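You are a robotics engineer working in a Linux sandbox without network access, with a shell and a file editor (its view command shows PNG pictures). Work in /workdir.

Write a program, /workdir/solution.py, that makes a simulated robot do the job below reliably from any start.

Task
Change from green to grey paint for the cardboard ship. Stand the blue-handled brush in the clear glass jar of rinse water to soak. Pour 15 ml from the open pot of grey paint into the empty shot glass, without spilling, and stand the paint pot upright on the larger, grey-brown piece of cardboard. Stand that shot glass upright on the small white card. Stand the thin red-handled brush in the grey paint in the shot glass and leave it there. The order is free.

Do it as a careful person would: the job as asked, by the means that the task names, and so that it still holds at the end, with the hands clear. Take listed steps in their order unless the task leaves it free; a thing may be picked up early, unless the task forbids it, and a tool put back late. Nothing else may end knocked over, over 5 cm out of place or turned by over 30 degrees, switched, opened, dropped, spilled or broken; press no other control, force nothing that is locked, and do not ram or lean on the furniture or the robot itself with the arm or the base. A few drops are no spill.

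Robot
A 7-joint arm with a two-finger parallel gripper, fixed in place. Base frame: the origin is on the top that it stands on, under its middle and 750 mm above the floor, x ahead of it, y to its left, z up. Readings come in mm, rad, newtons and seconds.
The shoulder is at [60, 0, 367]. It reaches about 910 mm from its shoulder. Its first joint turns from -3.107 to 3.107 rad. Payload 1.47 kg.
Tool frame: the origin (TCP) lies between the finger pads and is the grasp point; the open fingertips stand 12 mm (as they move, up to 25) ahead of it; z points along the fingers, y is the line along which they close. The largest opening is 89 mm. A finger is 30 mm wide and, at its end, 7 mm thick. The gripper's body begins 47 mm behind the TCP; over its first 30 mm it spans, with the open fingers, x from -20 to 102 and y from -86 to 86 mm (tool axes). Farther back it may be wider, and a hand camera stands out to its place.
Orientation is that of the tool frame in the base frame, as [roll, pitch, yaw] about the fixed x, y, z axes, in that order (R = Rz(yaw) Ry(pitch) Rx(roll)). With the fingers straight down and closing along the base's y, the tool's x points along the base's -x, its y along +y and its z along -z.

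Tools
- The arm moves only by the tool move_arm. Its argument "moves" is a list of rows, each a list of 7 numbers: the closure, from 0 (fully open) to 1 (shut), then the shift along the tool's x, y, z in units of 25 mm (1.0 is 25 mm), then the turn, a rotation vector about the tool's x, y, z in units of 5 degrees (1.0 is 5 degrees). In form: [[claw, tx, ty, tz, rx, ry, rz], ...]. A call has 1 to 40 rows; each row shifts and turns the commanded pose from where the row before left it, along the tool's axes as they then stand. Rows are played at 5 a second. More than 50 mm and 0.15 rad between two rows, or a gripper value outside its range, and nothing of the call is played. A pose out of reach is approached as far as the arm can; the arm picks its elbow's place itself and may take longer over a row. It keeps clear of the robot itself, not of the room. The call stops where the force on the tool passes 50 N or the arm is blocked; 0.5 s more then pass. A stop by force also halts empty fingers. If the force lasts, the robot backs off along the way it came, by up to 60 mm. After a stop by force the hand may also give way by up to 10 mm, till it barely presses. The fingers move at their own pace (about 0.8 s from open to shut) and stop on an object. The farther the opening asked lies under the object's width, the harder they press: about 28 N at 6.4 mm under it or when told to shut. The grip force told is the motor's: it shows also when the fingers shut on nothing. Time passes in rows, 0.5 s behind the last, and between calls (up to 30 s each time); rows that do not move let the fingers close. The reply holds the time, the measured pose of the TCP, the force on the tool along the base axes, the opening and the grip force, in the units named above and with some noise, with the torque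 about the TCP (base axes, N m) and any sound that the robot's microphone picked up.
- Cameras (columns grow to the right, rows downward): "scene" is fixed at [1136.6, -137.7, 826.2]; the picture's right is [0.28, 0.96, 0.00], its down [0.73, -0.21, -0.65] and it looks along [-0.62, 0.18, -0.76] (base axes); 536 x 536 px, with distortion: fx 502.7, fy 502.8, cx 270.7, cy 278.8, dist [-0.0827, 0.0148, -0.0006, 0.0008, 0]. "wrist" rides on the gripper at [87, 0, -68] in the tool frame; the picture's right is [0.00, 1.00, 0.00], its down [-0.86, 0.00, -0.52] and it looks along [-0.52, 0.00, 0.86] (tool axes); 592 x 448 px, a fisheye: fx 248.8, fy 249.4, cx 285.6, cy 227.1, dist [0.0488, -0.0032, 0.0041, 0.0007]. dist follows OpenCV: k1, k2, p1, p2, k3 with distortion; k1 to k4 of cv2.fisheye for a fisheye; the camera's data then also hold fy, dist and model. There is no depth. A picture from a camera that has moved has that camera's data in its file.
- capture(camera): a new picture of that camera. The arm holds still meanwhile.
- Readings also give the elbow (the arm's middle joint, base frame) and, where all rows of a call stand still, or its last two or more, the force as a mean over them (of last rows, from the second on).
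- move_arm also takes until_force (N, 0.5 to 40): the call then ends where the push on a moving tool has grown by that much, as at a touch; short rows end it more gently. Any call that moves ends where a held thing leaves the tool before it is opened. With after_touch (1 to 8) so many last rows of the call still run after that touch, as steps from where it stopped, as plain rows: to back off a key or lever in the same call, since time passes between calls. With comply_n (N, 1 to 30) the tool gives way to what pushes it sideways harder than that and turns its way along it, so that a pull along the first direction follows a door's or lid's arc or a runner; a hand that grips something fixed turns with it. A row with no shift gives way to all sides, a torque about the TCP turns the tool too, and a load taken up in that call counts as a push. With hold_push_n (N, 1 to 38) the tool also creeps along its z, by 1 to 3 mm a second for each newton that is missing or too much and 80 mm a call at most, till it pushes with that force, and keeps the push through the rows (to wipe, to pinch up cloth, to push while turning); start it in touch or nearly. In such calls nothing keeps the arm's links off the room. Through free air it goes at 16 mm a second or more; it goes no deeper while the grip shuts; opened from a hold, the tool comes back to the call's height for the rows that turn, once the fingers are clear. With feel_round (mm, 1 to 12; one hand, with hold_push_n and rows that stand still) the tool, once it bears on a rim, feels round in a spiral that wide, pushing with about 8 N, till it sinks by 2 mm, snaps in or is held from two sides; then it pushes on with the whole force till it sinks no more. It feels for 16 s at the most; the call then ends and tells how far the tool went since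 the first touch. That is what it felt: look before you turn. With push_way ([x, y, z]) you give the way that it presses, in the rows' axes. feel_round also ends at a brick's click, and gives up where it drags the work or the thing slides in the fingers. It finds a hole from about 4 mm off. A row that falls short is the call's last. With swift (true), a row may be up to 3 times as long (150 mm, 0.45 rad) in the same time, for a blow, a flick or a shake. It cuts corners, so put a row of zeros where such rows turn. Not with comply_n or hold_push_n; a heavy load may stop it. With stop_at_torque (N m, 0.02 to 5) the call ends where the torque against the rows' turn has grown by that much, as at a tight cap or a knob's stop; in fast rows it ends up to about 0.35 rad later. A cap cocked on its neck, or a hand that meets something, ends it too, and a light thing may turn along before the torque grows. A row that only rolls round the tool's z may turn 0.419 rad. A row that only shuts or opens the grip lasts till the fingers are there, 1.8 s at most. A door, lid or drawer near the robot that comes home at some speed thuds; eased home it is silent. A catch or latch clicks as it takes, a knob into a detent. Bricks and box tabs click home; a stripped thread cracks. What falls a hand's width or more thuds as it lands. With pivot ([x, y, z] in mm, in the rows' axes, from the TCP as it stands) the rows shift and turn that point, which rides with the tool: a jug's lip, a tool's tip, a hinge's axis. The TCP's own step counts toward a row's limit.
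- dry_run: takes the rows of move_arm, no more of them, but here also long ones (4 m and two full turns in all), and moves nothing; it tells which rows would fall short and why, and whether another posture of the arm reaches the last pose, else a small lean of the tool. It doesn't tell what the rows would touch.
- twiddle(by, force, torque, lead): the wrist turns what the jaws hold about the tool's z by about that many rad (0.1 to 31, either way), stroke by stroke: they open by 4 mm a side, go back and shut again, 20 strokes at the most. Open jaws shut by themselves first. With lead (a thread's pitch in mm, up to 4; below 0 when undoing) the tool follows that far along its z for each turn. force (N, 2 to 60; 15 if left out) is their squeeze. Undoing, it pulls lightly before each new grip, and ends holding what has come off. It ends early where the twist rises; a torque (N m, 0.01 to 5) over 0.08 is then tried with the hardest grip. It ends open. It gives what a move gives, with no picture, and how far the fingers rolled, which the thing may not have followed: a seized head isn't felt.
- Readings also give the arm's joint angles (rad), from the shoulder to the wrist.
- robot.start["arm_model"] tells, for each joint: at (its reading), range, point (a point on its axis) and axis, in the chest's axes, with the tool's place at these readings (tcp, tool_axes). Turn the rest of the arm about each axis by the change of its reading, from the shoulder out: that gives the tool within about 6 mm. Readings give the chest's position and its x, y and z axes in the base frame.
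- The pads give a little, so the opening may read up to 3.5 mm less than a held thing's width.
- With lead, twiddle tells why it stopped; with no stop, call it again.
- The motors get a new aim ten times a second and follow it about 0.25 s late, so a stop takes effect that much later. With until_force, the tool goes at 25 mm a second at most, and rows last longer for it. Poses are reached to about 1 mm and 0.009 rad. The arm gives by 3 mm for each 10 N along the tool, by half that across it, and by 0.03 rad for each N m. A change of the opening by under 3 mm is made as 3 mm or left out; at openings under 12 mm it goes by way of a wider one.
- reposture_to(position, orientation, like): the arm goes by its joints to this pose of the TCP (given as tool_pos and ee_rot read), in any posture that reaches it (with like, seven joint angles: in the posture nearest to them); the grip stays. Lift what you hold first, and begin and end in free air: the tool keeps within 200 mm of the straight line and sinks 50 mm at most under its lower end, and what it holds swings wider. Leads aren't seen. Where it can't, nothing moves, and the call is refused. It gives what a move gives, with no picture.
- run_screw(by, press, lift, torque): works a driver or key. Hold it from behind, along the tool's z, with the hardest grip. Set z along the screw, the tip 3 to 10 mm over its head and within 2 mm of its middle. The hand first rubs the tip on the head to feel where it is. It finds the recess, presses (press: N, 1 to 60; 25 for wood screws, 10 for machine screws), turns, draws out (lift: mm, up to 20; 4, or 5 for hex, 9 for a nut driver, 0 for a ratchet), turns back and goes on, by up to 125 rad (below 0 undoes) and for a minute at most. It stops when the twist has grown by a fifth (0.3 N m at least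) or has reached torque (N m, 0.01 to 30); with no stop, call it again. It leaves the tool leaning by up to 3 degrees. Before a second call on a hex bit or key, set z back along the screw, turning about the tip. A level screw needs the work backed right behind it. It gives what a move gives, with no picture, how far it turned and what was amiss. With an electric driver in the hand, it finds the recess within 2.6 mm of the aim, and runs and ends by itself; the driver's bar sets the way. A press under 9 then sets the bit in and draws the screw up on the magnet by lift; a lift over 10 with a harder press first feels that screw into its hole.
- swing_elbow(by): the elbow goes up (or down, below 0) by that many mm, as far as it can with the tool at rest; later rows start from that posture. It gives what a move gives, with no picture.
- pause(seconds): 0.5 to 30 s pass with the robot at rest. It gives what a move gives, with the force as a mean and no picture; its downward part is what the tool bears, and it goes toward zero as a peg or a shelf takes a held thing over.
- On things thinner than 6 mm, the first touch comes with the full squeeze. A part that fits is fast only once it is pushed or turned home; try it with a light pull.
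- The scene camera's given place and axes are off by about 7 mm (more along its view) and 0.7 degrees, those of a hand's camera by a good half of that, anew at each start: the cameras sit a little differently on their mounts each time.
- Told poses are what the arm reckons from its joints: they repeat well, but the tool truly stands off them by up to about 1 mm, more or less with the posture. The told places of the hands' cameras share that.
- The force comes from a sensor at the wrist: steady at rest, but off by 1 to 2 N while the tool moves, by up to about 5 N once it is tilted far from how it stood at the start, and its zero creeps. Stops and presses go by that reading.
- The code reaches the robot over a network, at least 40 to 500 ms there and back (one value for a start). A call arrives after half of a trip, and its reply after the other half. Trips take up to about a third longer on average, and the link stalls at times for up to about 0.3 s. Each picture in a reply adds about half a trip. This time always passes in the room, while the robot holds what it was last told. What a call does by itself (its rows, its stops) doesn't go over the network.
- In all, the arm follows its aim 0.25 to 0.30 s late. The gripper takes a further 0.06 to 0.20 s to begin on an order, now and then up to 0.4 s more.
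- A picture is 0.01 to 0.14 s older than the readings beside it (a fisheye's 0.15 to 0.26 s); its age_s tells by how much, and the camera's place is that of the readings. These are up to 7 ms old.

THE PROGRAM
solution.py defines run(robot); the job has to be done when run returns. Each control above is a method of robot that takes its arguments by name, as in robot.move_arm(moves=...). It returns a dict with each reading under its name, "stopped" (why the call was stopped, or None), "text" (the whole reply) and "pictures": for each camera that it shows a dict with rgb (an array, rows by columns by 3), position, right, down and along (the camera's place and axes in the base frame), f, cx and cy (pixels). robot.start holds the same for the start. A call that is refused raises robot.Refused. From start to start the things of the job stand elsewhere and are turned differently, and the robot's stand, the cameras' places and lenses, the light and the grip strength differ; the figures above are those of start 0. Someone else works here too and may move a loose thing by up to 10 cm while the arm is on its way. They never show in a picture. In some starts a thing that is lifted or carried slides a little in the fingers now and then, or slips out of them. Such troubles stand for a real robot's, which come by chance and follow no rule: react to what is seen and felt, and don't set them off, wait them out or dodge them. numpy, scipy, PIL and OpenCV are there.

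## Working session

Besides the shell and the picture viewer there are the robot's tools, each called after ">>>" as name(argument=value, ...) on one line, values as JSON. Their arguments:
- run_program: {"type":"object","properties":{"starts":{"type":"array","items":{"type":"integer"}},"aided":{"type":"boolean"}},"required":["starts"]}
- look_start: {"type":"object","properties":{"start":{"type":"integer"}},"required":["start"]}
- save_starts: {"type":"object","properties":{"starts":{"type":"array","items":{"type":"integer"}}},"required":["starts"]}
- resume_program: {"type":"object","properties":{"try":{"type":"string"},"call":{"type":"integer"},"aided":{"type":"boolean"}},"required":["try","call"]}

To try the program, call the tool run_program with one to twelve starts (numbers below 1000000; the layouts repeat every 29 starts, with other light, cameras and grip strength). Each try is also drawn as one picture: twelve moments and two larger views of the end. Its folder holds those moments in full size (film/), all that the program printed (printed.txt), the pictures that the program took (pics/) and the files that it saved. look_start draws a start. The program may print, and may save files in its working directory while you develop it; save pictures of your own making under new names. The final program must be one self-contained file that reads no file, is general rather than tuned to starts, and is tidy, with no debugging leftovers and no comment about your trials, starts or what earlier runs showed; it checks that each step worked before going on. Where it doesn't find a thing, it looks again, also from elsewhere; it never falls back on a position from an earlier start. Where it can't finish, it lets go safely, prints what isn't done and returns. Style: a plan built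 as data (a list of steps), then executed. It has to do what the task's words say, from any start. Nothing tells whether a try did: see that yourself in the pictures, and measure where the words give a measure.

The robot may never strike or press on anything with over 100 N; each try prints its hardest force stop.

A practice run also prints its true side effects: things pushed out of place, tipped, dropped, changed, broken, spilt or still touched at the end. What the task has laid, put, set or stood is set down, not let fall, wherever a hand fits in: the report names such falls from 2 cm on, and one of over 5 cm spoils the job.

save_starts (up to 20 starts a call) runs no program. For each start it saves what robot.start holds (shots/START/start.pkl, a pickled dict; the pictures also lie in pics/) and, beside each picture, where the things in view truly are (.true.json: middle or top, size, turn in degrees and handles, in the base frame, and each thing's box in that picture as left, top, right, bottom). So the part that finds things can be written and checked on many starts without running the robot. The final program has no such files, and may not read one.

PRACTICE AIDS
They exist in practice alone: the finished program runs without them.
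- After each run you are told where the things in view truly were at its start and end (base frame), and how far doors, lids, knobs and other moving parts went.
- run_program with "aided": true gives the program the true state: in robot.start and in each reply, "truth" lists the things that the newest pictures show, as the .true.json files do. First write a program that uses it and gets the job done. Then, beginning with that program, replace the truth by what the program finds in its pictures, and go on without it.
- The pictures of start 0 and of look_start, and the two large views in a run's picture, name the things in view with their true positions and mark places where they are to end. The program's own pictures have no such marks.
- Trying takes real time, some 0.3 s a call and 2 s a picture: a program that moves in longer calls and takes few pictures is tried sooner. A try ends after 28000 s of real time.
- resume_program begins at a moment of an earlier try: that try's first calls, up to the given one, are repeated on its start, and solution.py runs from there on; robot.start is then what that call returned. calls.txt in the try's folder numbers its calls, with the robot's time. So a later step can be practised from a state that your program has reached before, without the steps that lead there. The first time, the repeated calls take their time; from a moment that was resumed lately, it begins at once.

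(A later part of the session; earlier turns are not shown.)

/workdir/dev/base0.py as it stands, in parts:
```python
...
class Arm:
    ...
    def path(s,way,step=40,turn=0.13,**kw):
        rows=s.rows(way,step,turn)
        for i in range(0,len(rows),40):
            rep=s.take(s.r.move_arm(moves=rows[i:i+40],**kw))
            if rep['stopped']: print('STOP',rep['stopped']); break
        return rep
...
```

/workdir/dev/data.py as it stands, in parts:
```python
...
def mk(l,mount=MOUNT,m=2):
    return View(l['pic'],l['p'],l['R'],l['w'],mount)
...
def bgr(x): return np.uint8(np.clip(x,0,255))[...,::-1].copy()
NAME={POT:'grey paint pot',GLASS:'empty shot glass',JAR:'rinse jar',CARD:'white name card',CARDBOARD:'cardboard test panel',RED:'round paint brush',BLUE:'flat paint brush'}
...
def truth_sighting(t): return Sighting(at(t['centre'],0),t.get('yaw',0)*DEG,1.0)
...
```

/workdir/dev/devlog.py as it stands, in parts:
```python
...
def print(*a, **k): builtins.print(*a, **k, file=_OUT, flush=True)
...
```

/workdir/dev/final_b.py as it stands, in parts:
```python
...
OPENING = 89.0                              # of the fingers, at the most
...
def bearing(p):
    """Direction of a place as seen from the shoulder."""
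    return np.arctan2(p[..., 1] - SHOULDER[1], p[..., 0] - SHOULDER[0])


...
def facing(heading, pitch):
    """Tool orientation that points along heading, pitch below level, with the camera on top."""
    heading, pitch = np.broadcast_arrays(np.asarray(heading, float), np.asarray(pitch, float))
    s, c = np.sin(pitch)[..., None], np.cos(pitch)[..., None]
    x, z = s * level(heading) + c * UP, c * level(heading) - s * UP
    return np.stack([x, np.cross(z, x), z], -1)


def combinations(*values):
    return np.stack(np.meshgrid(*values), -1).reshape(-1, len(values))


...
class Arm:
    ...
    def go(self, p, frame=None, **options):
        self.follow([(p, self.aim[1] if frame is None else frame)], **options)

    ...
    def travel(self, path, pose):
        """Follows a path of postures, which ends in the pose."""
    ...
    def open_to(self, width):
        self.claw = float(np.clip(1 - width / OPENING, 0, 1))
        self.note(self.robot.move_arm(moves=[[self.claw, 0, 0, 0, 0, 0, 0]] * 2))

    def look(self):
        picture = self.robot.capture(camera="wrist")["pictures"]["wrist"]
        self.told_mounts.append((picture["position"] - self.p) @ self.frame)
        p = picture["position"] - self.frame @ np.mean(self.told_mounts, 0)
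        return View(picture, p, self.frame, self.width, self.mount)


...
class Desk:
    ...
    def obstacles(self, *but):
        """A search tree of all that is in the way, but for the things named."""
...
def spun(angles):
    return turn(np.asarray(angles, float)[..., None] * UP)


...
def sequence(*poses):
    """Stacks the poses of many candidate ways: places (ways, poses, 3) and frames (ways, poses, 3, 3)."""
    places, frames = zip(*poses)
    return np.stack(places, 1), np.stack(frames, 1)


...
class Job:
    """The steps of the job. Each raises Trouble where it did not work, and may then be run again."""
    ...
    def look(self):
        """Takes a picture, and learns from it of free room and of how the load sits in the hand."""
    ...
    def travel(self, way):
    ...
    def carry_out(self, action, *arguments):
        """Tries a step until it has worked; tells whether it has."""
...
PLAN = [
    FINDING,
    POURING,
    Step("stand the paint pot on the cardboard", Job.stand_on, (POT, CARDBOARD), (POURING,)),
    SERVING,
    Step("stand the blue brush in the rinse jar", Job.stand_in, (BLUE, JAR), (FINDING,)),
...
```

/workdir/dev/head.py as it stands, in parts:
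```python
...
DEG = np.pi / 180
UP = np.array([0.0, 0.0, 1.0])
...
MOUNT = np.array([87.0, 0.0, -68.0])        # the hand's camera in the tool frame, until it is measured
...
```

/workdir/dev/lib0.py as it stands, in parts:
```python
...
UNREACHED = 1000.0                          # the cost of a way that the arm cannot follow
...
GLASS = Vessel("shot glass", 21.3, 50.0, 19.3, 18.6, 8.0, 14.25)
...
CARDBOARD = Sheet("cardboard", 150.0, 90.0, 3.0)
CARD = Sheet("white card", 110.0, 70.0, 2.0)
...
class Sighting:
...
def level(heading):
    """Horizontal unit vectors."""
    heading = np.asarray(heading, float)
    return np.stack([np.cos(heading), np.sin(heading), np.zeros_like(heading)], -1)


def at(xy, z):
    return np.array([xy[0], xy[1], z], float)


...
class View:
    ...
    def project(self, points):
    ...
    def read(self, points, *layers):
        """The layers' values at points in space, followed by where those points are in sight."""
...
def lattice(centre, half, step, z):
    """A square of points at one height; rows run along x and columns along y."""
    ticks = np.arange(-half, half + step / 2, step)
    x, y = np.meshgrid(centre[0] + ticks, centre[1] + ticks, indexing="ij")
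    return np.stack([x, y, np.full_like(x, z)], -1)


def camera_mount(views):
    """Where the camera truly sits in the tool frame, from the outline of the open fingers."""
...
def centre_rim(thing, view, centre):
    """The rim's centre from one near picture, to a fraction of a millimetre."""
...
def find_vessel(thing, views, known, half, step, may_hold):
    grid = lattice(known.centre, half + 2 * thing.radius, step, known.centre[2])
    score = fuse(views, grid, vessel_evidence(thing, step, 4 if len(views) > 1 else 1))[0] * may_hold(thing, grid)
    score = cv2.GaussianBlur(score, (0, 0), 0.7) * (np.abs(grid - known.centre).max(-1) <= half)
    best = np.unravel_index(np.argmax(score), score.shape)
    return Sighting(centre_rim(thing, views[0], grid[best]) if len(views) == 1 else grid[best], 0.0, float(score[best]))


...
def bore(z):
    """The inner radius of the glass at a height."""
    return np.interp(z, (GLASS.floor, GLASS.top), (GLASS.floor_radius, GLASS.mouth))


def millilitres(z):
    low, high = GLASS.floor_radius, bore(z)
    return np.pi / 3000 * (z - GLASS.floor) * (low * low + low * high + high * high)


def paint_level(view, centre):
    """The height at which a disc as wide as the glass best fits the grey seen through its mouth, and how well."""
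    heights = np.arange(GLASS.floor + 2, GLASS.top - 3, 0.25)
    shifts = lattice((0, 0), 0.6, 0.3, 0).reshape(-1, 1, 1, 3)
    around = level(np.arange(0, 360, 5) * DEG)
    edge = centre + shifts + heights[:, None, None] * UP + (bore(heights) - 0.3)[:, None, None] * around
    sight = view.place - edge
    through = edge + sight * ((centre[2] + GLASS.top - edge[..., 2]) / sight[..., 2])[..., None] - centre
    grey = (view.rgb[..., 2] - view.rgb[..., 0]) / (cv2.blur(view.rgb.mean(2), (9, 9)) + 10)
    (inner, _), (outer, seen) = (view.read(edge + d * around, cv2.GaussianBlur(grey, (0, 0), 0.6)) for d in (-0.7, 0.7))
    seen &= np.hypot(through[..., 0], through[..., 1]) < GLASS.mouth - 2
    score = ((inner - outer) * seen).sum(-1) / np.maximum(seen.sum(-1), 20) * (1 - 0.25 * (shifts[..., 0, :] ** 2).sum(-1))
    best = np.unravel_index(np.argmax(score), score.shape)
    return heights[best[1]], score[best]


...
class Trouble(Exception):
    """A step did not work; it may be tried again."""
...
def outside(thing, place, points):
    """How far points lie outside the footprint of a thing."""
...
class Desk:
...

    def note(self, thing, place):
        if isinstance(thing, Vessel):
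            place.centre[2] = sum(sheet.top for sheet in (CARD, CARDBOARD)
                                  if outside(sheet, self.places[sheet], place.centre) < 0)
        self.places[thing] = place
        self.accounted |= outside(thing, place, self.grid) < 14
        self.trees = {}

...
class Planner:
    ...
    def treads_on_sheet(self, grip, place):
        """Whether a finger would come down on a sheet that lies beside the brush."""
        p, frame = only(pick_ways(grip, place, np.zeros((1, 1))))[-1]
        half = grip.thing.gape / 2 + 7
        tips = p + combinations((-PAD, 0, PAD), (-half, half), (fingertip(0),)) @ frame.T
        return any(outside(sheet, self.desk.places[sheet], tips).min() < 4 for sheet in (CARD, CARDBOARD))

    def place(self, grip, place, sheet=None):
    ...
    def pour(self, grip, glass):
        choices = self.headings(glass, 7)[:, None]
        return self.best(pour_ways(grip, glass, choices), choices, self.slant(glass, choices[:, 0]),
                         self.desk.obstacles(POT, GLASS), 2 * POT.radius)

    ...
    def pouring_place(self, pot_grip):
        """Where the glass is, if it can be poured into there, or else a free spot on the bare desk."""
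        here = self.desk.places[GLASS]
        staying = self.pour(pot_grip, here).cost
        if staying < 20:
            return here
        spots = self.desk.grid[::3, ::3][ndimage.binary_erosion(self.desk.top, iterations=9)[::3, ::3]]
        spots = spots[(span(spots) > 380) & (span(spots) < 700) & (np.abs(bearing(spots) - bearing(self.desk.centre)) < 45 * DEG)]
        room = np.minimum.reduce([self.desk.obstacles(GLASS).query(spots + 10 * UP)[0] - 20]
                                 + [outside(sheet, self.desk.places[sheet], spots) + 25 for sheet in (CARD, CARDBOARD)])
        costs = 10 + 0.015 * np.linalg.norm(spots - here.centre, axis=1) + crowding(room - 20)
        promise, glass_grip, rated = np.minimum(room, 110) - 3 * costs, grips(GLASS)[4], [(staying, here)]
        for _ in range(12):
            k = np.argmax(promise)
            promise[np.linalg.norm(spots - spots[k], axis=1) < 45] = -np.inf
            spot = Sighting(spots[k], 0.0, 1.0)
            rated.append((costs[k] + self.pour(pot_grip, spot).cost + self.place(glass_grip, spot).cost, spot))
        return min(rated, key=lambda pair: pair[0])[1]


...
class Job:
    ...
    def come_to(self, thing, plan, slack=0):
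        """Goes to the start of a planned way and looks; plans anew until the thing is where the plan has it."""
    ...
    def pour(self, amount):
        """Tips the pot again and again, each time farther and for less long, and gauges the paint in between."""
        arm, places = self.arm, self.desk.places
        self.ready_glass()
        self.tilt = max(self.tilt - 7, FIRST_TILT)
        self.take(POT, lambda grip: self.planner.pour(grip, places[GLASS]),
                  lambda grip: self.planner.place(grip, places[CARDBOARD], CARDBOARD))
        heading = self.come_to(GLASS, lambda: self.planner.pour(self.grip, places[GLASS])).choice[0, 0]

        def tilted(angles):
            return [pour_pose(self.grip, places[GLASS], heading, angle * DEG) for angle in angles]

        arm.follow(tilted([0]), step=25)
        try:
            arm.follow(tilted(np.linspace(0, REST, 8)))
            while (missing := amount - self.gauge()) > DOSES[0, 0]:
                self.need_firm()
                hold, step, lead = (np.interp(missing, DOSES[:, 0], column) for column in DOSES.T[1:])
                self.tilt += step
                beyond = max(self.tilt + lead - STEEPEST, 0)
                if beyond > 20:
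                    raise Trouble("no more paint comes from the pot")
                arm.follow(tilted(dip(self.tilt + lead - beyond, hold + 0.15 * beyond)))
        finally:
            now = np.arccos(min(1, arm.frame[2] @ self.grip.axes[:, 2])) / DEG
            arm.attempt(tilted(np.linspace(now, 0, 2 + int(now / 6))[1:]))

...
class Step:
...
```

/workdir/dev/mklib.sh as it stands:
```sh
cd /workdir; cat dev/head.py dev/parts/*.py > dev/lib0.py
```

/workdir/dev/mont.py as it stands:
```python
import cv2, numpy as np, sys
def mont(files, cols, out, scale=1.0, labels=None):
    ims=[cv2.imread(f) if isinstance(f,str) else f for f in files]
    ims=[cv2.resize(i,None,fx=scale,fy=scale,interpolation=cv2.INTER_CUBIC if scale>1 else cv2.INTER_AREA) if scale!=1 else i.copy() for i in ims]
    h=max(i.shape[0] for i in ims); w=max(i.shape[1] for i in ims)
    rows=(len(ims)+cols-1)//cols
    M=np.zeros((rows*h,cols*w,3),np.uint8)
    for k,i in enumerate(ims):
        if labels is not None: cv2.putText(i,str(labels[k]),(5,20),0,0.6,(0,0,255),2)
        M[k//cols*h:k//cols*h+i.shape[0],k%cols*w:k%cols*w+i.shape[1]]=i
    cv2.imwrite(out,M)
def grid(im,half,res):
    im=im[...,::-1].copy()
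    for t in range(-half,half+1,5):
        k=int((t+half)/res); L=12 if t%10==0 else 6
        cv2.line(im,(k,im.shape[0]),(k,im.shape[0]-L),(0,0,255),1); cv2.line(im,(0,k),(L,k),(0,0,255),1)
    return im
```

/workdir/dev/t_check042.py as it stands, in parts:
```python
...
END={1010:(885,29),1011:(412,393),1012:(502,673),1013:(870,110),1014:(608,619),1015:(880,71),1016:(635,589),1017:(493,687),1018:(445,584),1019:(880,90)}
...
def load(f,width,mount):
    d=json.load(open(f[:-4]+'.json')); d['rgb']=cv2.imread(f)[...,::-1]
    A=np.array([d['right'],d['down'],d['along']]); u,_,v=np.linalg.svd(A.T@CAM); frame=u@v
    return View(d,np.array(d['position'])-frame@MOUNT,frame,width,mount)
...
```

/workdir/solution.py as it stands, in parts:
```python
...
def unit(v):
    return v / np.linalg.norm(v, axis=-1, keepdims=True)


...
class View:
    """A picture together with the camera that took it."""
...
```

View /workdir/dev/vol.png

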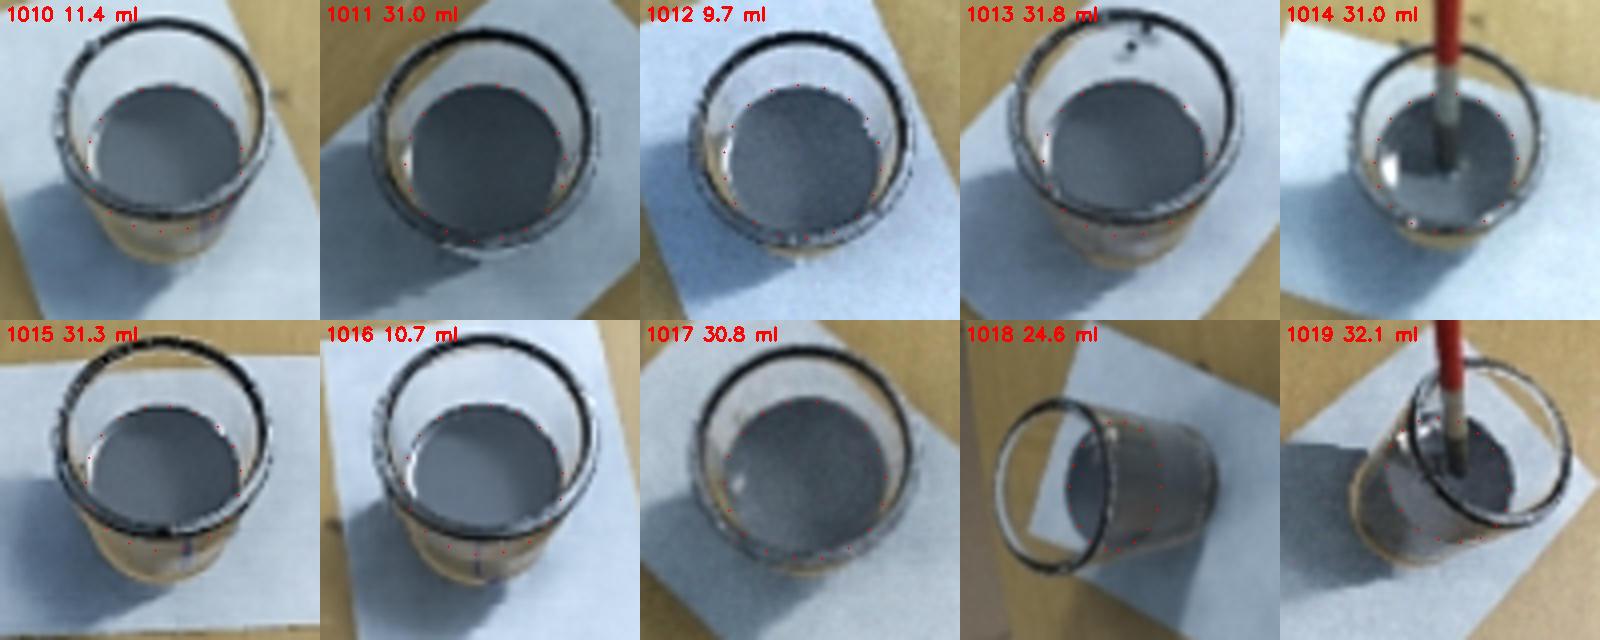

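```bash
cd /workdir; cat > dev/t_check042b.py <<'E'
exec(open('/workdir/dev/t_check042.py').read().split('ims=[];lab=[]')[0])
def level_by_shade(view, centre):
    heights = np.arange(GLASS.floor + 2, GLASS.top - 3, 0.25)
    shifts = lattice((0, 0), 0.6, 0.3, 0).reshape(-1, 1, 1, 3)
    around = level(np.arange(0, 360, 5) * DEG)
    edge = centre + shifts + heights[:, None, None] * UP + (bore(heights) - 0.3)[:, None, None] * around
    sight = view.place - edge
    through = edge + sight * ((centre[2] + GLASS.top - edge[..., 2]) / sight[..., 2])[..., None] - centre
    g=-view.rgb.mean(2)/100
    (inner, _), (outer, seen) = (view.read(edge + d * around, cv2.GaussianBlur(g, (0, 0), 0.6)) for d in (-0.7, 0.7))
    seen &= np.hypot(through[..., 0], through[..., 1]) < GLASS.mouth - 2
    score = ((inner - outer) * seen).sum(-1) / np.maximum(seen.sum(-1), 20) * (1 - 0.25 * (shifts[..., 0, :] ** 2).sum(-1))
    best = np.unravel_index(np.argmax(score), score.shape)
    return heights[best[1]], score[best]
for s,xy in END.items():
    fs=sorted(glob.glob(f'/workdir/runs/042_start{s}/pics/*wrist.png'))
    mount=camera_mount([load(f,88.8,MOUNT) for f in fs[1:14]])
    c=at(xy,2); out=[]
    for f in fs[22:]:
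        v=load(f,80,mount); d=np.linalg.norm(v.place-c)
        if d>330 or not v.read(c[None]+50*UP,v.green)[1].all(): continue
        p=find_vessel(GLASS,[v],Sighting(c,0,1),8,1.5,lambda t,g:1)
        if p.score<0.3: continue
        h,sc=level_by_shade(v,p.centre); out.append((int(d),f[-13:-10],round(float(millilitres(h)),1),round(float(sc),2)))
    print(s,out, open(f'/workdir/runs/042_start{s}/printed.txt').read().split('About ')[1][:7])
E
python3 dev/t_check042b.py; sed -n 1,60p dev/data.py; cat dev/t_vol4.py; ls shots | wc -l
```

```text
1010 [(237, '133', 16.6, 0.59), (262, '202', 16.2, 0.57)] 14.5 ml
1011 [(231, '151', 15.3, 0.44), (236, '156', 14.3, 0.52), (162, '162', 32.1, 0.01), (259, '212', 15.3, 0.36)] 14.5 ml
1012 [(234, '158', 14.3, 0.51), (260, '222', 16.2, 0.52)] 14.5 ml
1013 [(225, '136', 16.4, 0.58), (252, '201', 18.1, 0.5)] 14.3 ml
1014 [(232, '133', 14.7, 0.56), (257, '198', 15.5, 0.51)] 14.3 ml
1015 [(235, '159', 15.8, 0.54), (257, '217', 16.2, 0.56)] 14.7 ml
1016 [(231, '141', 16.6, 0.68), (255, '208', 17.3, 0.65)] 14.9 ml
1017 [(228, '154', 17.7, 0.47), (253, '212', 17.7, 0.53)] 15.1 ml
1018 [(229, '151', 16.8, 0.48), (312, '157', 15.5, 0.11), (317, '188', 16.6, 0.38), (315, '193', 15.8, 0.09), (275, '251', 18.4, 0.31)] 14.7 ml
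1019 [(230, '130', 15.8, 0.53), (274, '216', 17.9, 0.52)] 14.5 ml
import sys,pickle,glob,json,time; sys.path.insert(0,'/workdir/dev')
from lib0 import *
from mont import *
np.set_printoptions(precision=2,suppress=True,linewidth=170)
def mk(l,mount=MOUNT,m=2):
    return View(l['pic'],l['p'],l['R'],l['w'],mount)
def load(f,n=11):
    D=pickle.load(open(f,'rb')); L=D['log'] if isinstance(D,dict) else D
    S=[l for l in L if l['w']>87 and l['pic']['model']=='fisheye'][:n]
    mount=camera_mount([mk(l) for l in S])
    T={}
    for l in L[::-1]:
        for t in l.get('truth') or []: T[t['name']]=t
    return L,mount,T
def bgr(x): return np.uint8(np.clip(x,0,255))[...,::-1].copy()
NAME={POT:'grey paint pot',GLASS:'empty shot glass',JAR:'rinse jar',CARD:'white name card',CARDBOARD:'cardboard test panel',RED:'round paint brush',BLUE:'flat paint brush'}
def err(th,s,t):
    e=np.linalg.norm(s.centre[:2]-t['centre'][:2]); a=0
    if isinstance(th,Brush): a=wrap(s.heading-t['yaw']*DEG)/DEG
    if isinstance(th,Sheet): a=wrap(2*(s.heading-t['yaw']*DEG))/2/DEG
    return e,a
def truth_sighting(t): return Sighting(at(t['centre'],0),t.get('yaw',0)*DEG,1.0)
def surveys(): return sorted(glob.glob('/workdir/runs/00[89]_*/log.pkl'),key=lambda f:int(f.split('start')[1].split('/')[0]))
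def mkdesk(f):
    L,mount,T=load(f); V=[mk(l,mount) for l in L[:11]]
    d=Desk(V,np.mean([bearing(v.p) for v in V[5:]]))
    for th in THINGS: d.note(th,truth_sighting(T[NAME[th]]))
    d.prune()
    return d,V,T
from data import *
L,mount,T=load('/workdir/runs/014_start4/log.pkl',13)
G=at(T['empty shot glass']['centre'],0)
for k in (0,1):
  c0=centre_rim(GLASS,mk(L[16+k],mount),G); print(c0-G)
  for i in range(16+k,34,2):
    v=mk(L[i],mount); t=time.time(); z,s,sh=paint_level(v,c0); print(i,z,round(millilitres(z),1),round(s,2),sh,paint_level(v,centre_rim(GLASS,v,G))[0],round(time.time()-t,2))
L,mount,T=load('/workdir/runs/013_start4/log.pkl',13)
c0=centre_rim(GLASS,mk(L[16],mount),G); print(c0-G)
for i in range(16,20):
    v=mk(L[i],mount); z,s,sh=paint_level(v,c0); print(i,z,round(millilitres(z),1),round(s,2),sh)
D=pickle.load(open('/workdir/runs/013_start4/log.pkl','rb'))
print([(t['name'],t['clock'],len(t['truth'] or [])) for t in D['trace'][60:90]])
40
```

```bash
cd /workdir; cat > dev/x_side.py <<'E'


def run(robot):
    import pickle
    job, shots = Job(robot), []
    for step in PLAN[:3]:
        job.carry_out(step.action, *step.arguments)
    print("gauge", job.poured, job.arm.mount)
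    place, arm = job.desk.places[GLASS], job.arm
    arm.open_to(OPENING)
    for offset, zc in ((-35, 36), (35, 36)):
        heading = bearing(place.centre) + (offset + np.arange(-30, 31, 10)) * DEG
        choices = combinations(heading, np.array([30, 38, 46]) * DEG)
        frame = facing(choices[:, 0], choices[:, 1]) @ spun(np.pi)
        p = place.centre - 115 * level(choices[:, 0]) + zc * UP - frame @ MOUNT
        way = job.planner.best(sequence((p + 130 * UP, frame), (p + 60 * UP, frame), (p, frame)), choices, np.zeros(len(p)),
                               job.desk.obstacles(GLASS), OPENING)
        print("way", way.cost, way.choice / DEG)
        if way.cost > 150:
            continue
        try:
            job.travel(way)
            arm.go(way.start[0] - 130 * UP, step=20, until_force=8)
            robot.pause(seconds=1)
            shots.append(arm.look())
            arm.go(way.start[0], step=30)
        except Trouble as trouble:
            print(trouble)
    pickle.dump(dict(gauge=job.poured, centre=place.centre, shots=[v.__dict__ for v in shots]), open("side.pkl", "wb"))
E
cat dev/final_b.py dev/x_side.py > solution.py
```

```text
(no output)
```

>>> run_program(starts=[1010,1013,1016,1017], aided=true)

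```text
start 1010: the program ran to its end; ended at 204 s after 103 calls; force stops 0; side effects: none; picture: runs/043_start1010/film.png
truly, at the start (base frame, mm): flat paint brush middle [637.0, -110.0, 4.0], turned -7.0 degrees; rinse jar middle [471.0, -316.0, 43.0], turned 106.0 degrees; grey paint pot middle [596.0, 102.0, 25.0], turned -6.0 degrees; empty shot glass middle [481.0, 102.0, 25.0], turned -25.0 degrees; cardboard test panel middle [359.0, 36.0, 1.0], turned 174.0 degrees; white name card middle [891.0, 34.0, 1.0], turned 23.0 degrees; round paint brush middle [231.0, -81.0, 3.0], turned 96.0 degrees; red paint pot cap middle [235.0, -210.0, 48.0], turned 180.0 degrees; green paint bottle cap middle [315.0, -410.0, 100.0], turned 180.0 degrees; red flag middle [762.0, -234.0, 188.0], turned 174.0 degrees; red paint pot middle [235.0, -210.0, 25.0], turned 180.0 degrees; green paint bottle middle [315.0, -410.0, 52.0], turned 180.0 degrees; grey paint pot cap middle [250.0, -320.0, 6.0], turned 180.0 degrees
truly, at the end (base frame, mm): flat paint brush middle [637.0, -110.0, 4.0], turned -7.0 degrees; rinse jar middle [471.0, -316.0, 43.0], turned 106.0 degrees; grey paint pot middle [358.0, 36.0, 27.0], turned -36.0 degrees; empty shot glass middle [481.0, 102.0, 25.0], turned -25.0 degrees; cardboard test panel middle [359.0, 36.0, 1.0], turned 174.0 degrees; white name card middle [891.0, 34.0, 1.0], turned 23.0 degrees; round paint brush middle [231.0, -81.0, 3.0], turned 96.0 degrees; red paint pot cap middle [235.0, -210.0, 48.0], turned 180.0 degrees; red paint pot middle [235.0, -210.0, 25.0], turned 180.0 degrees; red flag middle [762.0, -234.0, 188.0], turned 174.0 degrees; shot glass of paint middle [824.0, -130.0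, 25.0], turned 180.0 degrees
truly, parts that move: dryer switch slides from 0 (shut) to 22 (open) mm: -0 at the start, -0 to -0 on the way, -0 at the end; gun turret turns from 0 (shut) to 70 (open) degrees: 45 at the start, 45 to 45 on the way, 45 at the end
gauge 14.286204822933314 [ 86.8706244    3.65402684 -71.64092705]
way 2.598783520160959 [[-51.25154485  46.        ]]
way 2.8912025395423324 [[78.74845515 46.        ]]

start 1013: the program ran to its end; ended at 221 s after 103 calls; force stops 0; side effects: none; picture: runs/043_start1013/film.png
truly, at the start (base frame, mm): flat paint brush middle [655.0, -64.0, 4.0], turned 1.0 degrees; rinse jar middle [423.0, -228.0, 43.0], turned -37.0 degrees; grey paint pot middle [343.0, 66.0, 25.0], turned -84.0 degrees; empty shot glass middle [490.0, -34.0, 25.0], turned 100.0 degrees; cardboard test panel middle [493.0, 114.0, 1.0], turned 15.0 degrees; white name card middle [884.0, 106.0, 1.0], turned -33.0 degrees; round paint brush middle [297.0, -67.0, 3.0], turned -115.0 degrees
truly, at the end (base frame, mm): flat paint brush middle [655.0, -64.0, 4.0], turned 1.0 degrees; rinse jar middle [423.0, -228.0, 43.0], turned -37.0 degrees; grey paint pot middle [495.0, 113.0, 27.0], turned 152.0 degrees; empty shot glass middle [490.0, -34.0, 25.0], turned 100.0 degrees; cardboard test panel middle [493.0, 114.0, 1.0], turned 15.0 degrees; white name card middle [884.0, 106.0, 1.0], turned -33.0 degrees; round paint brush middle [297.0, -67.0, 3.0], turned -115.0 degrees; red paint pot cap middle [235.0, -210.0, 48.0], turned 180.0 degrees; red flag middle [762.0, -234.0, 188.0], turned 174.0 degrees; red paint pot middle [235.0, -210.0, 25.0], turned 180.0 degrees; cardboard ship middle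 [784.0, -235.0, 93.0], turned 174.0 degrees; shot glass of paint middle [824.0, -129.0, 25.0], turned 180.0 degrees; grey paint pot cap middle [250.0, -320.0, 6.0], turned -180.0 degrees; green paint bottle cap middle [315.0, -410.0, 100.0], turned 180.0 degrees; green paint bottle middle [315.0, -410.0, 52.0], turned 180.0 degrees; gun turret middle [868.0, -232.0, 99.0], turned to 45.0 degrees (shut 0.0, open 70.0)
truly, parts that move: dryer switch slides from 0 (shut) to 22 (open) mm: -0 at the start, -0 to -0 on the way, -0 at the end; gun turret turns from 0 (shut) to 70 (open) degrees: 45 at the start, 45 to 45 on the way, 45 at the end
gauge 15.333977822499664 [ 82.16517804  -2.15789321 -61.22482521]
way 3.3918791870801157 [[-59.49443333  46.        ]]
way 4.054264530330365 [[60.50556667 38.        ]]

start 1016: the program ran to its end; ended at 249 s after 105 calls; force stops 0; side effects: none; picture: runs/043_start1016/film.png
truly, at the start (base frame, mm): flat paint brush middle [492.0, 337.0, 4.0], turned 38.0 degrees; rinse jar middle [560.0, -18.0, 43.0], turned -1.0 degrees; grey paint pot middle [342.0, 287.0, 25.0], turned 153.0 degrees; empty shot glass middle [432.0, 377.0, 25.0], turned -167.0 degrees; cardboard test panel middle [192.0, 314.0, 1.0], turned -76.0 degrees; white name card middle [636.0, 586.0, 1.0], turned -125.0 degrees; round paint brush middle [291.0, 124.0, 3.0], turned 100.0 degrees; red flag middle [669.0, 338.0, 188.0], turned -140.0 degrees; cardboard ship middle [685.0, 353.0, 93.0], turned -140.0 degrees; gun turret middle [742.0, 414.0, 99.0], turned to 45.0 degrees (shut 0.0, open 70.0); shot glass of paint middle [638.0, 456.0, 25.0], turned -135.0 degrees
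truly, at the end (base frame, mm): flat paint brush middle [492.0, 337.0, 4.0], turned 38.0 degrees; rinse jar middle [560.0, -18.0, 43.0], turned -1.0 degrees; grey paint pot middle [194.0, 311.0, 27.0], turned -131.0 degrees; empty shot glass middle [432.0, 377.0, 25.0], turned -167.0 degrees; cardboard test panel middle [192.0, 314.0, 1.0], turned -76.0 degrees; white name card middle [636.0, 586.0, 1.0], turned -125.0 degrees; round paint brush middle [291.0, 124.0, 3.0], turned 100.0 degrees; red flag middle [669.0, 338.0, 188.0], turned -140.0 degrees; shot glass of paint middle [638.0, 456.0, 25.0], turned -135.0 degrees; cardboard ship middle [685.0, 353.0, 93.0], turned -140.0 degrees; gun turret middle [742.0, 414.0, 99.0], turned to 45.0 degrees (shut 0.0, open 70.0); red paint pot cap middle [279.0, -18.0, 48.0], turned -135.0 degrees; red paint pot middle [279.0, -18.0, 25.0], turned -135.0 degrees
truly, parts that move: gun turret turns from 0 (shut) to 70 (open) degrees: 45 at the start, 45 to 45 on the way, 45 at the end; dryer switch slides from 0 (shut) to 22 (open) mm: -0 at the start, -0 to -0 on the way, -0 at the end; glue gun switch slides from 0 (shut) to 12 (open) mm: 0 at the start, 0 to 0 on the way, 0 at the end; hot glue stick in the gun slides from 0 (shut) to 46 (open) mm: 0 at the start, 0 to 0 on the way, 0 at the end; glue gun trigger slides from 0 (shut) to 11 (open) mm: -0 at the start, -0 to -0 on the way, -0 at the end
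gauge 14.494431759344094 [ 86.27536785  -2.64972602 -65.16471161]
way 2.867729533395733 [[-19.64656175  46.        ]]
way 3.1168199598420943 [[110.35343825  46.        ]]

start 1017: the program ran to its end; ended at 236 s after 125 calls; force stops 0; side effects: none; picture: runs/043_start1017/film.png
truly, at the start (base frame, mm): flat paint brush middle [528.0, 373.0, 4.0], turned 38.0 degrees; rinse jar middle [585.0, 130.0, 43.0], turned 167.0 degrees; grey paint pot middle [342.0, 373.0, 25.0], turned 177.0 degrees; empty shot glass middle [442.0, 561.0, 25.0], turned -65.0 degrees; cardboard test panel middle [258.0, 251.0, 1.0], turned -26.0 degrees; white name card middle [492.0, 683.0, 1.0], turned 94.0 degrees; round paint brush middle [433.0, 226.0, 3.0], turned 136.0 degrees; red paint pot cap middle [315.0, 18.0, 48.0], turned -135.0 degrees; red paint pot middle [315.0, 18.0, 25.0], turned -135.0 degrees
truly, at the end (base frame, mm): flat paint brush middle [528.0, 373.0, 4.0], turned 38.0 degrees; rinse jar middle [585.0, 130.0, 43.0], turned 167.0 degrees; empty shot glass middle [433.0, 527.0, 25.0], turned -67.0 degrees; cardboard test panel middle [258.0, 251.0, 1.0], turned -26.0 degrees; white name card middle [492.0, 683.0, 1.0], turned 94.0 degrees; round paint brush middle [433.0, 226.0, 3.0], turned 136.0 degrees; shot glass of paint middle [674.0, 491.0, 25.0], turned -135.0 degrees; red flag middle [705.0, 374.0, 188.0], turned -140.0 degrees; cardboard ship middle [720.0, 389.0, 93.0], turned -140.0 degrees; gun turret middle [778.0, 450.0, 99.0], turned to 45.0 degrees (shut 0.0, open 70.0)
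truly, parts that move: dryer switch slides from 0 (shut) to 22 (open) mm: -0 at the start, -0 to -0 on the way, -0 at the end; glue gun switch slides from 0 (shut) to 12 (open) mm: 0 at the start, 0 to 0 on the way, 0 at the end; hot glue stick in the gun slides from 0 (shut) to 46 (open) mm: 0 at the start, 0 to 0 on the way, 0 at the end; glue gun trigger slides from 0 (shut) to 11 (open) mm: -0 at the start, -0 to -0 on the way, -0 at the end; gun turret turns from 0 (shut) to 70 (open) degrees: 45 at the start, 45 to 45 on the way, 45 at the end
gauge 15.123093452834366 [ 86.69633943   2.83764908 -61.69281854]
way 2.4414861577400444 [[19.66051579 46.        ]]
way 3.8324432338445913 [[109.66051579  46.        ]]
```

```bash
cd /workdir; cp dev/final_b.py solution.py; md5sum solution.py; ls runs/043*/side.pkl
```

```text
3913c617d9632abb57c8699df95de94f  solution.py
runs/043_start1010/side.pkl
runs/043_start1013/side.pkl
runs/043_start1016/side.pkl
runs/043_start1017/side.pkl
```

```bash
cd /workdir; cat > dev/t_side.py <<'E'
import sys,glob,pickle; sys.path[:0]=['/workdir','/workdir/dev']
from solution import *
from mont import mont
ims=[];lab=[]
for f in sorted(glob.glob('/workdir/runs/043*/side.pkl')):
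    D=pickle.load(open(f,'rb'))
    for d in D['shots']:
        v=View.__new__(View); v.__dict__=d; c=D['centre']
        fw=unit(at(c-v.place,0)); side=np.cross(fw,UP)
        r=0.15; ys=np.arange(-28,28,r); zs=np.arange(60,-8,-r)
        P=c+ys[None,:,None]*side+zs[:,None,None]*UP
        im=v.read(P,v.rgb)[0]; im=np.uint8(np.clip(255*(im/255)**0.7,0,255))[...,::-1].copy()
        zz=np.arange(10,50,0.05); z=zz[np.argmin(abs(millilitres(zz)-D['gauge']))]
        for h,rad,col in ((z,bore(z),(0,0,255)),(50,19.3,(0,255,0)),(8,14.25,(255,0,0))):
            for q in c+h*UP+rad*level(np.arange(0,360,15)*DEG):
                t=((c-v.place)@fw)/((q-v.place)@fw); w=v.place+t*(q-v.place)-c
                cv2.circle(im,(int(round((w@side+28)/r)),int(round((60-w[2])/r))),1,col,-1)
        ims.append(im); lab.append(f"{f[-13:-9]} {D['gauge']:.1f} camz {v.place[2]:.0f}")
mont(ims,4,'/workdir/dev/vol.png',1.0,lab)
E
python3 dev/t_side.py
```

```text
(no output)
```

View /workdir/dev/vol.png

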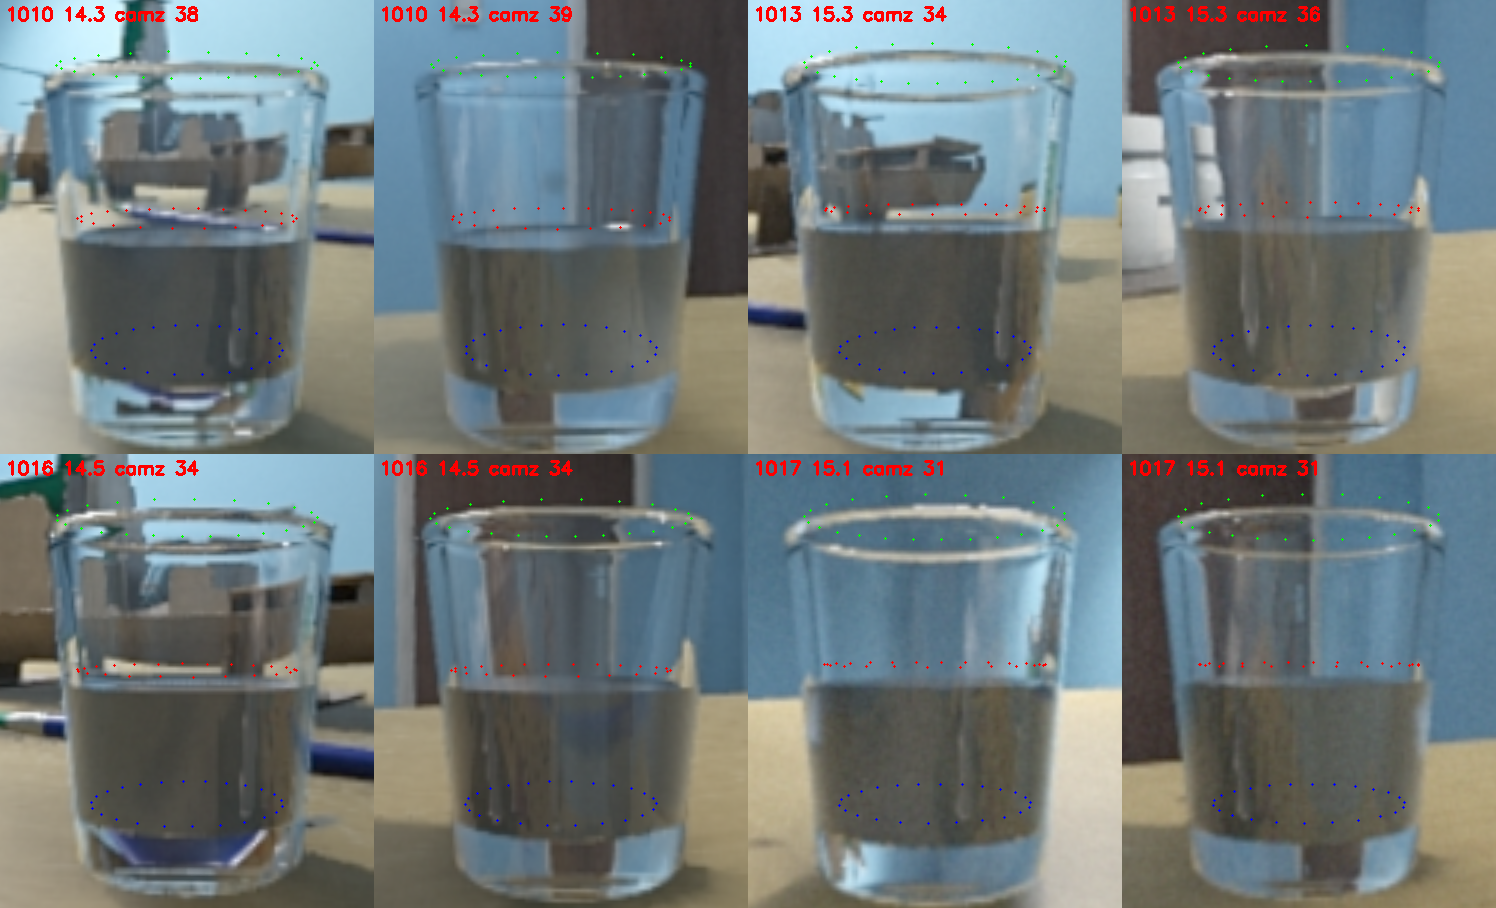

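```bash
cd /workdir/dev; cat > t_gap.py <<'E'
from data import *
rows=[]
for f in sorted(glob.glob('/workdir/runs/0[234]*/log.pkl')):
    try:
        L,mount,T=load(f,13)
    except Exception as e: continue
    g=[l for l in L if 'gauge' in l['tag']]
    if not g or not g[-1].get('truth'): continue
    t={x['name']:x for x in g[-1]['truth']}
    if NAME[GLASS] not in t: continue
    c=at(t[NAME[GLASS]]['centre'],0); v=mk(g[-1],mount)
    gaps=[float(outside(s,truth_sighting(t.get(NAME[s],T[NAME[s]])),c))-21 for s in (CARD,CARDBOARD)]
    z,s=paint_level(v,centre_rim(GLASS,v,c))
    rows.append((min(gaps),f.split('/')[-2],[round(x) for x in gaps],round(float(s),2),round(float(millilitres(z)),1),v,c))
rows.sort(key=lambda r:r[0])
for r in rows[:16]: print(r[1:5])
s=np.array([r[3] for r in rows]); print(len(rows),np.percentile(s,[0,5,25,50,75,100]))
print([r[1:5] for r in sorted(rows,key=lambda r:r[3])[:6]])
ims=[]
for r in rows[:10]:
    u=r[5].project([r[6]+30*UP])[0].astype(int); ims.append(bgr(r[5].rgb[max(u[1]-70,0):u[1]+70,u[0]-70:u[0]+70]))
mont(ims,5,'/workdir/dev/vol.png',2.0,[f'{r[2]} {r[3]}' for r in rows[:10]])
E
timeout 550 python3 t_gap.py
```

```text
('023_start4', [177, 12], 0.31, 14.5)
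('025_start33', [177, 12], 0.35, 16.4)
('040_start62', [177, 12], 0.32, 14.7)
('020_start24', [275, 18], 0.34, 14.5)
('021_start24', [275, 18], 0.35, 14.5)
('024_start24', [275, 18], 0.35, 15.1)
('032_start53', [275, 18], 0.35, 14.7)
('022_start25', [22, 241], 0.34, 16.6)
('021_start3', [23, 241], 0.3, 14.5)
('025_start54', [27, 235], 0.32, 15.5)
('026_start32', [27, 262], 0.35, 14.7)
('022_start19', [285, 27], 0.3, 14.5)
('032_start61', [29, 261], 0.38, 14.7)
('040_start68', [122, 30], 0.34, 15.5)
('021_start12', [322, 30], 0.32, 14.9)
('025_start41', [322, 30], 0.35, 14.9)
88 [0.14 0.3  0.32 0.34 0.35 0.4 ]
[('022_start26', [576, 453], 0.14, 28.7), ('020_start22', [196, 78], 0.28, 16.0), ('023_start11', [851, 619], 0.28, 12.8), ('025_start36', [215, 75], 0.29, 14.5), ('021_start3', [23, 241], 0.3, 14.5), ('022_start19', [285, 27], 0.3, 14.5)]
```

View /workdir/dev/vol.png

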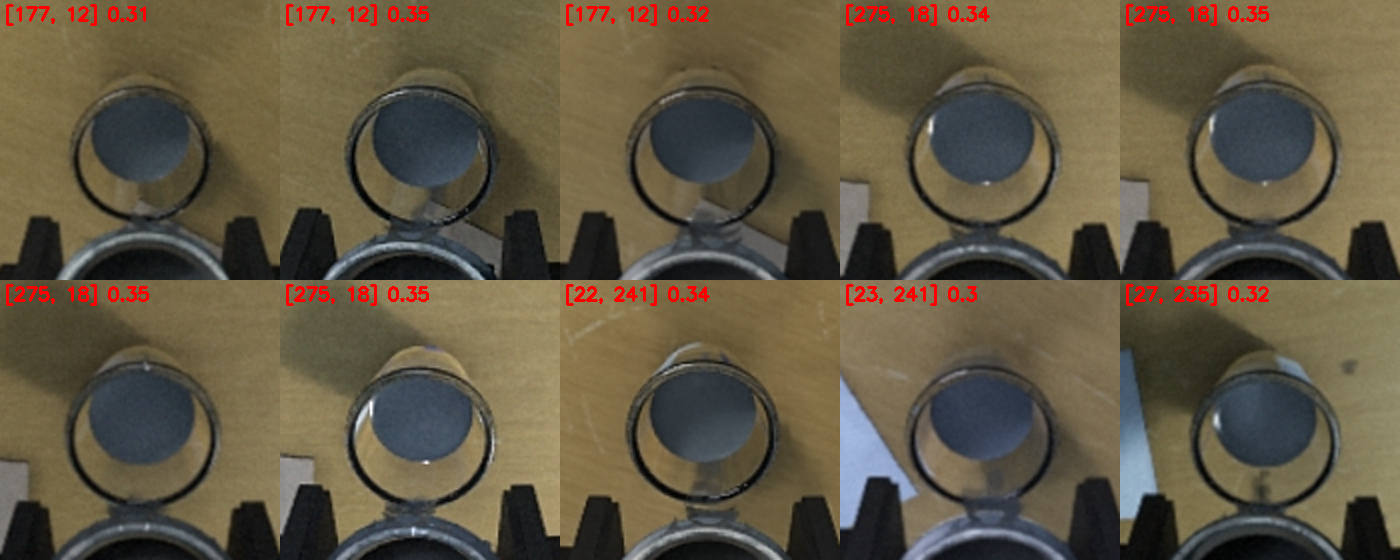

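```bash
cd /workdir; cp -r dev/parts dev/parts_v042; python3 - <<'E'
import glob
def sub(a,b):
    hit=[f for f in glob.glob('dev/parts/*.py') if a in open(f).read()]
    assert len(hit)==1,(a,hit)
    s=open(hit[0]).read(); assert s.count(a)==1; open(hit[0],'w').write(s.replace(a,b))
sub('''    def note(self, thing, place):
''','''    def beside_sheets(self, points):
        """How far points lie outside both sheets."""
        return np.minimum(*[outside(sheet, self.places[sheet], points) for sheet in (CARD, CARDBOARD)])

    def note(self, thing, place):
''')
sub('''        return any(outside(sheet, self.desk.places[sheet], tips).min() < 4 for sheet in (CARD, CARDBOARD))
''','''        return self.desk.beside_sheets(tips).min() < 4
''')
sub('''        """Where the glass is, if it can be poured into there, or else a free spot on the bare desk."""
        here = self.desk.places[GLASS]
        staying = self.pour(pot_grip, here).cost
''','''        """Where the glass is, if it can be poured into and gauged there, or else a free spot on the bare desk."""
        here = self.desk.places[GLASS]
        staying = self.pour(pot_grip, here).cost + UNREACHED * (self.desk.beside_sheets(here.centre) < GLASS.radius)
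''')
sub('''        room = np.minimum.reduce([self.desk.obstacles(GLASS).query(spots + 10 * UP)[0] - 20]
                                 + [outside(sheet, self.desk.places[sheet], spots) + 25 for sheet in (CARD, CARDBOARD)])
''','''        spots = spots[self.desk.beside_sheets(spots) > GLASS.radius + 10]
        room = np.minimum(self.desk.obstacles(GLASS).query(spots + 10 * UP)[0] - 20, self.desk.beside_sheets(spots) + 25)
''')
sub('''        heading = self.come_to(GLASS, lambda: self.planner.pour(self.grip, places[GLASS])).choice[0, 0]
''','''        heading = self.come_to(GLASS, lambda: self.planner.pour(self.grip, places[GLASS])).choice[0, 0]
        if self.desk.beside_sheets(places[GLASS].centre) < GLASS.radius:
            raise Trouble("the paint can be gauged only against the bare desk")
''')
sub('''    """The height at which a disc as wide as the glass best fits the grey seen through its mouth, and how well."""''',
    '''    """The height at which a disc as wide as the glass best fits the grey seen against the desk, and how well."""''')
E
sh dev/mklib.sh; diff dev/final_b.py dev/lib0.py; cp dev/lib0.py dev/final_c.py
cat > dev/x_oncard.py <<'E'


def run(robot, whole=run):
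    global PLAN
    ready = Job.ready_glass

    def skip_once(self):
        Job.ready_glass = ready

    Job.ready_glass = skip_once
    PLAN = [PLAN[0], Step("practice: glass on the card first", Job.stand_on, (GLASS, CARD))] + PLAN[1:]
    whole(robot)
E
cat dev/final_c.py dev/x_oncard.py > solution.py
```

```text
448c448
<     """The height at which a disc as wide as the glass best fits the grey seen through its mouth, and how well."""
---
>     """The height at which a disc as wide as the glass best fits the grey seen against the desk, and how well."""
776a777,780
>     def beside_sheets(self, points):
>         """How far points lie outside both sheets."""
>         return np.minimum(*[outside(sheet, self.places[sheet], points) for sheet in (CARD, CARDBOARD)])
> 
1047c1051
<         return any(outside(sheet, self.desk.places[sheet], tips).min() < 4 for sheet in (CARD, CARDBOARD))
---
>         return self.desk.beside_sheets(tips).min() < 4
1140c1144
<         """Where the glass is, if it can be poured into there, or else a free spot on the bare desk."""
---
>         """Where the glass is, if it can be poured into and gauged there, or else a free spot on the bare desk."""
1142c1146
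<         staying = self.pour(pot_grip, here).cost
---
>         staying = self.pour(pot_grip, here).cost + UNREACHED * (self.desk.beside_sheets(here.centre) < GLASS.radius)
1147,1148c1151,1152
<         room = np.minimum.reduce([self.desk.obstacles(GLASS).query(spots + 10 * UP)[0] - 20]
<                                  + [outside(sheet, self.desk.places[sheet], spots) + 25 for sheet in (CARD, CARDBOARD)])
---
>         spots = spots[self.desk.beside_sheets(spots) > GLASS.radius + 10]
>         room = np.minimum(self.desk.obstacles(GLASS).query(spots + 10 * UP)[0] - 20, self.desk.beside_sheets(spots) + 25)
1450a1455,1456
>         if self.desk.beside_sheets(places[GLASS].centre) < GLASS.radius:
>             raise Trouble("the paint can be gauged only against the bare desk")
```

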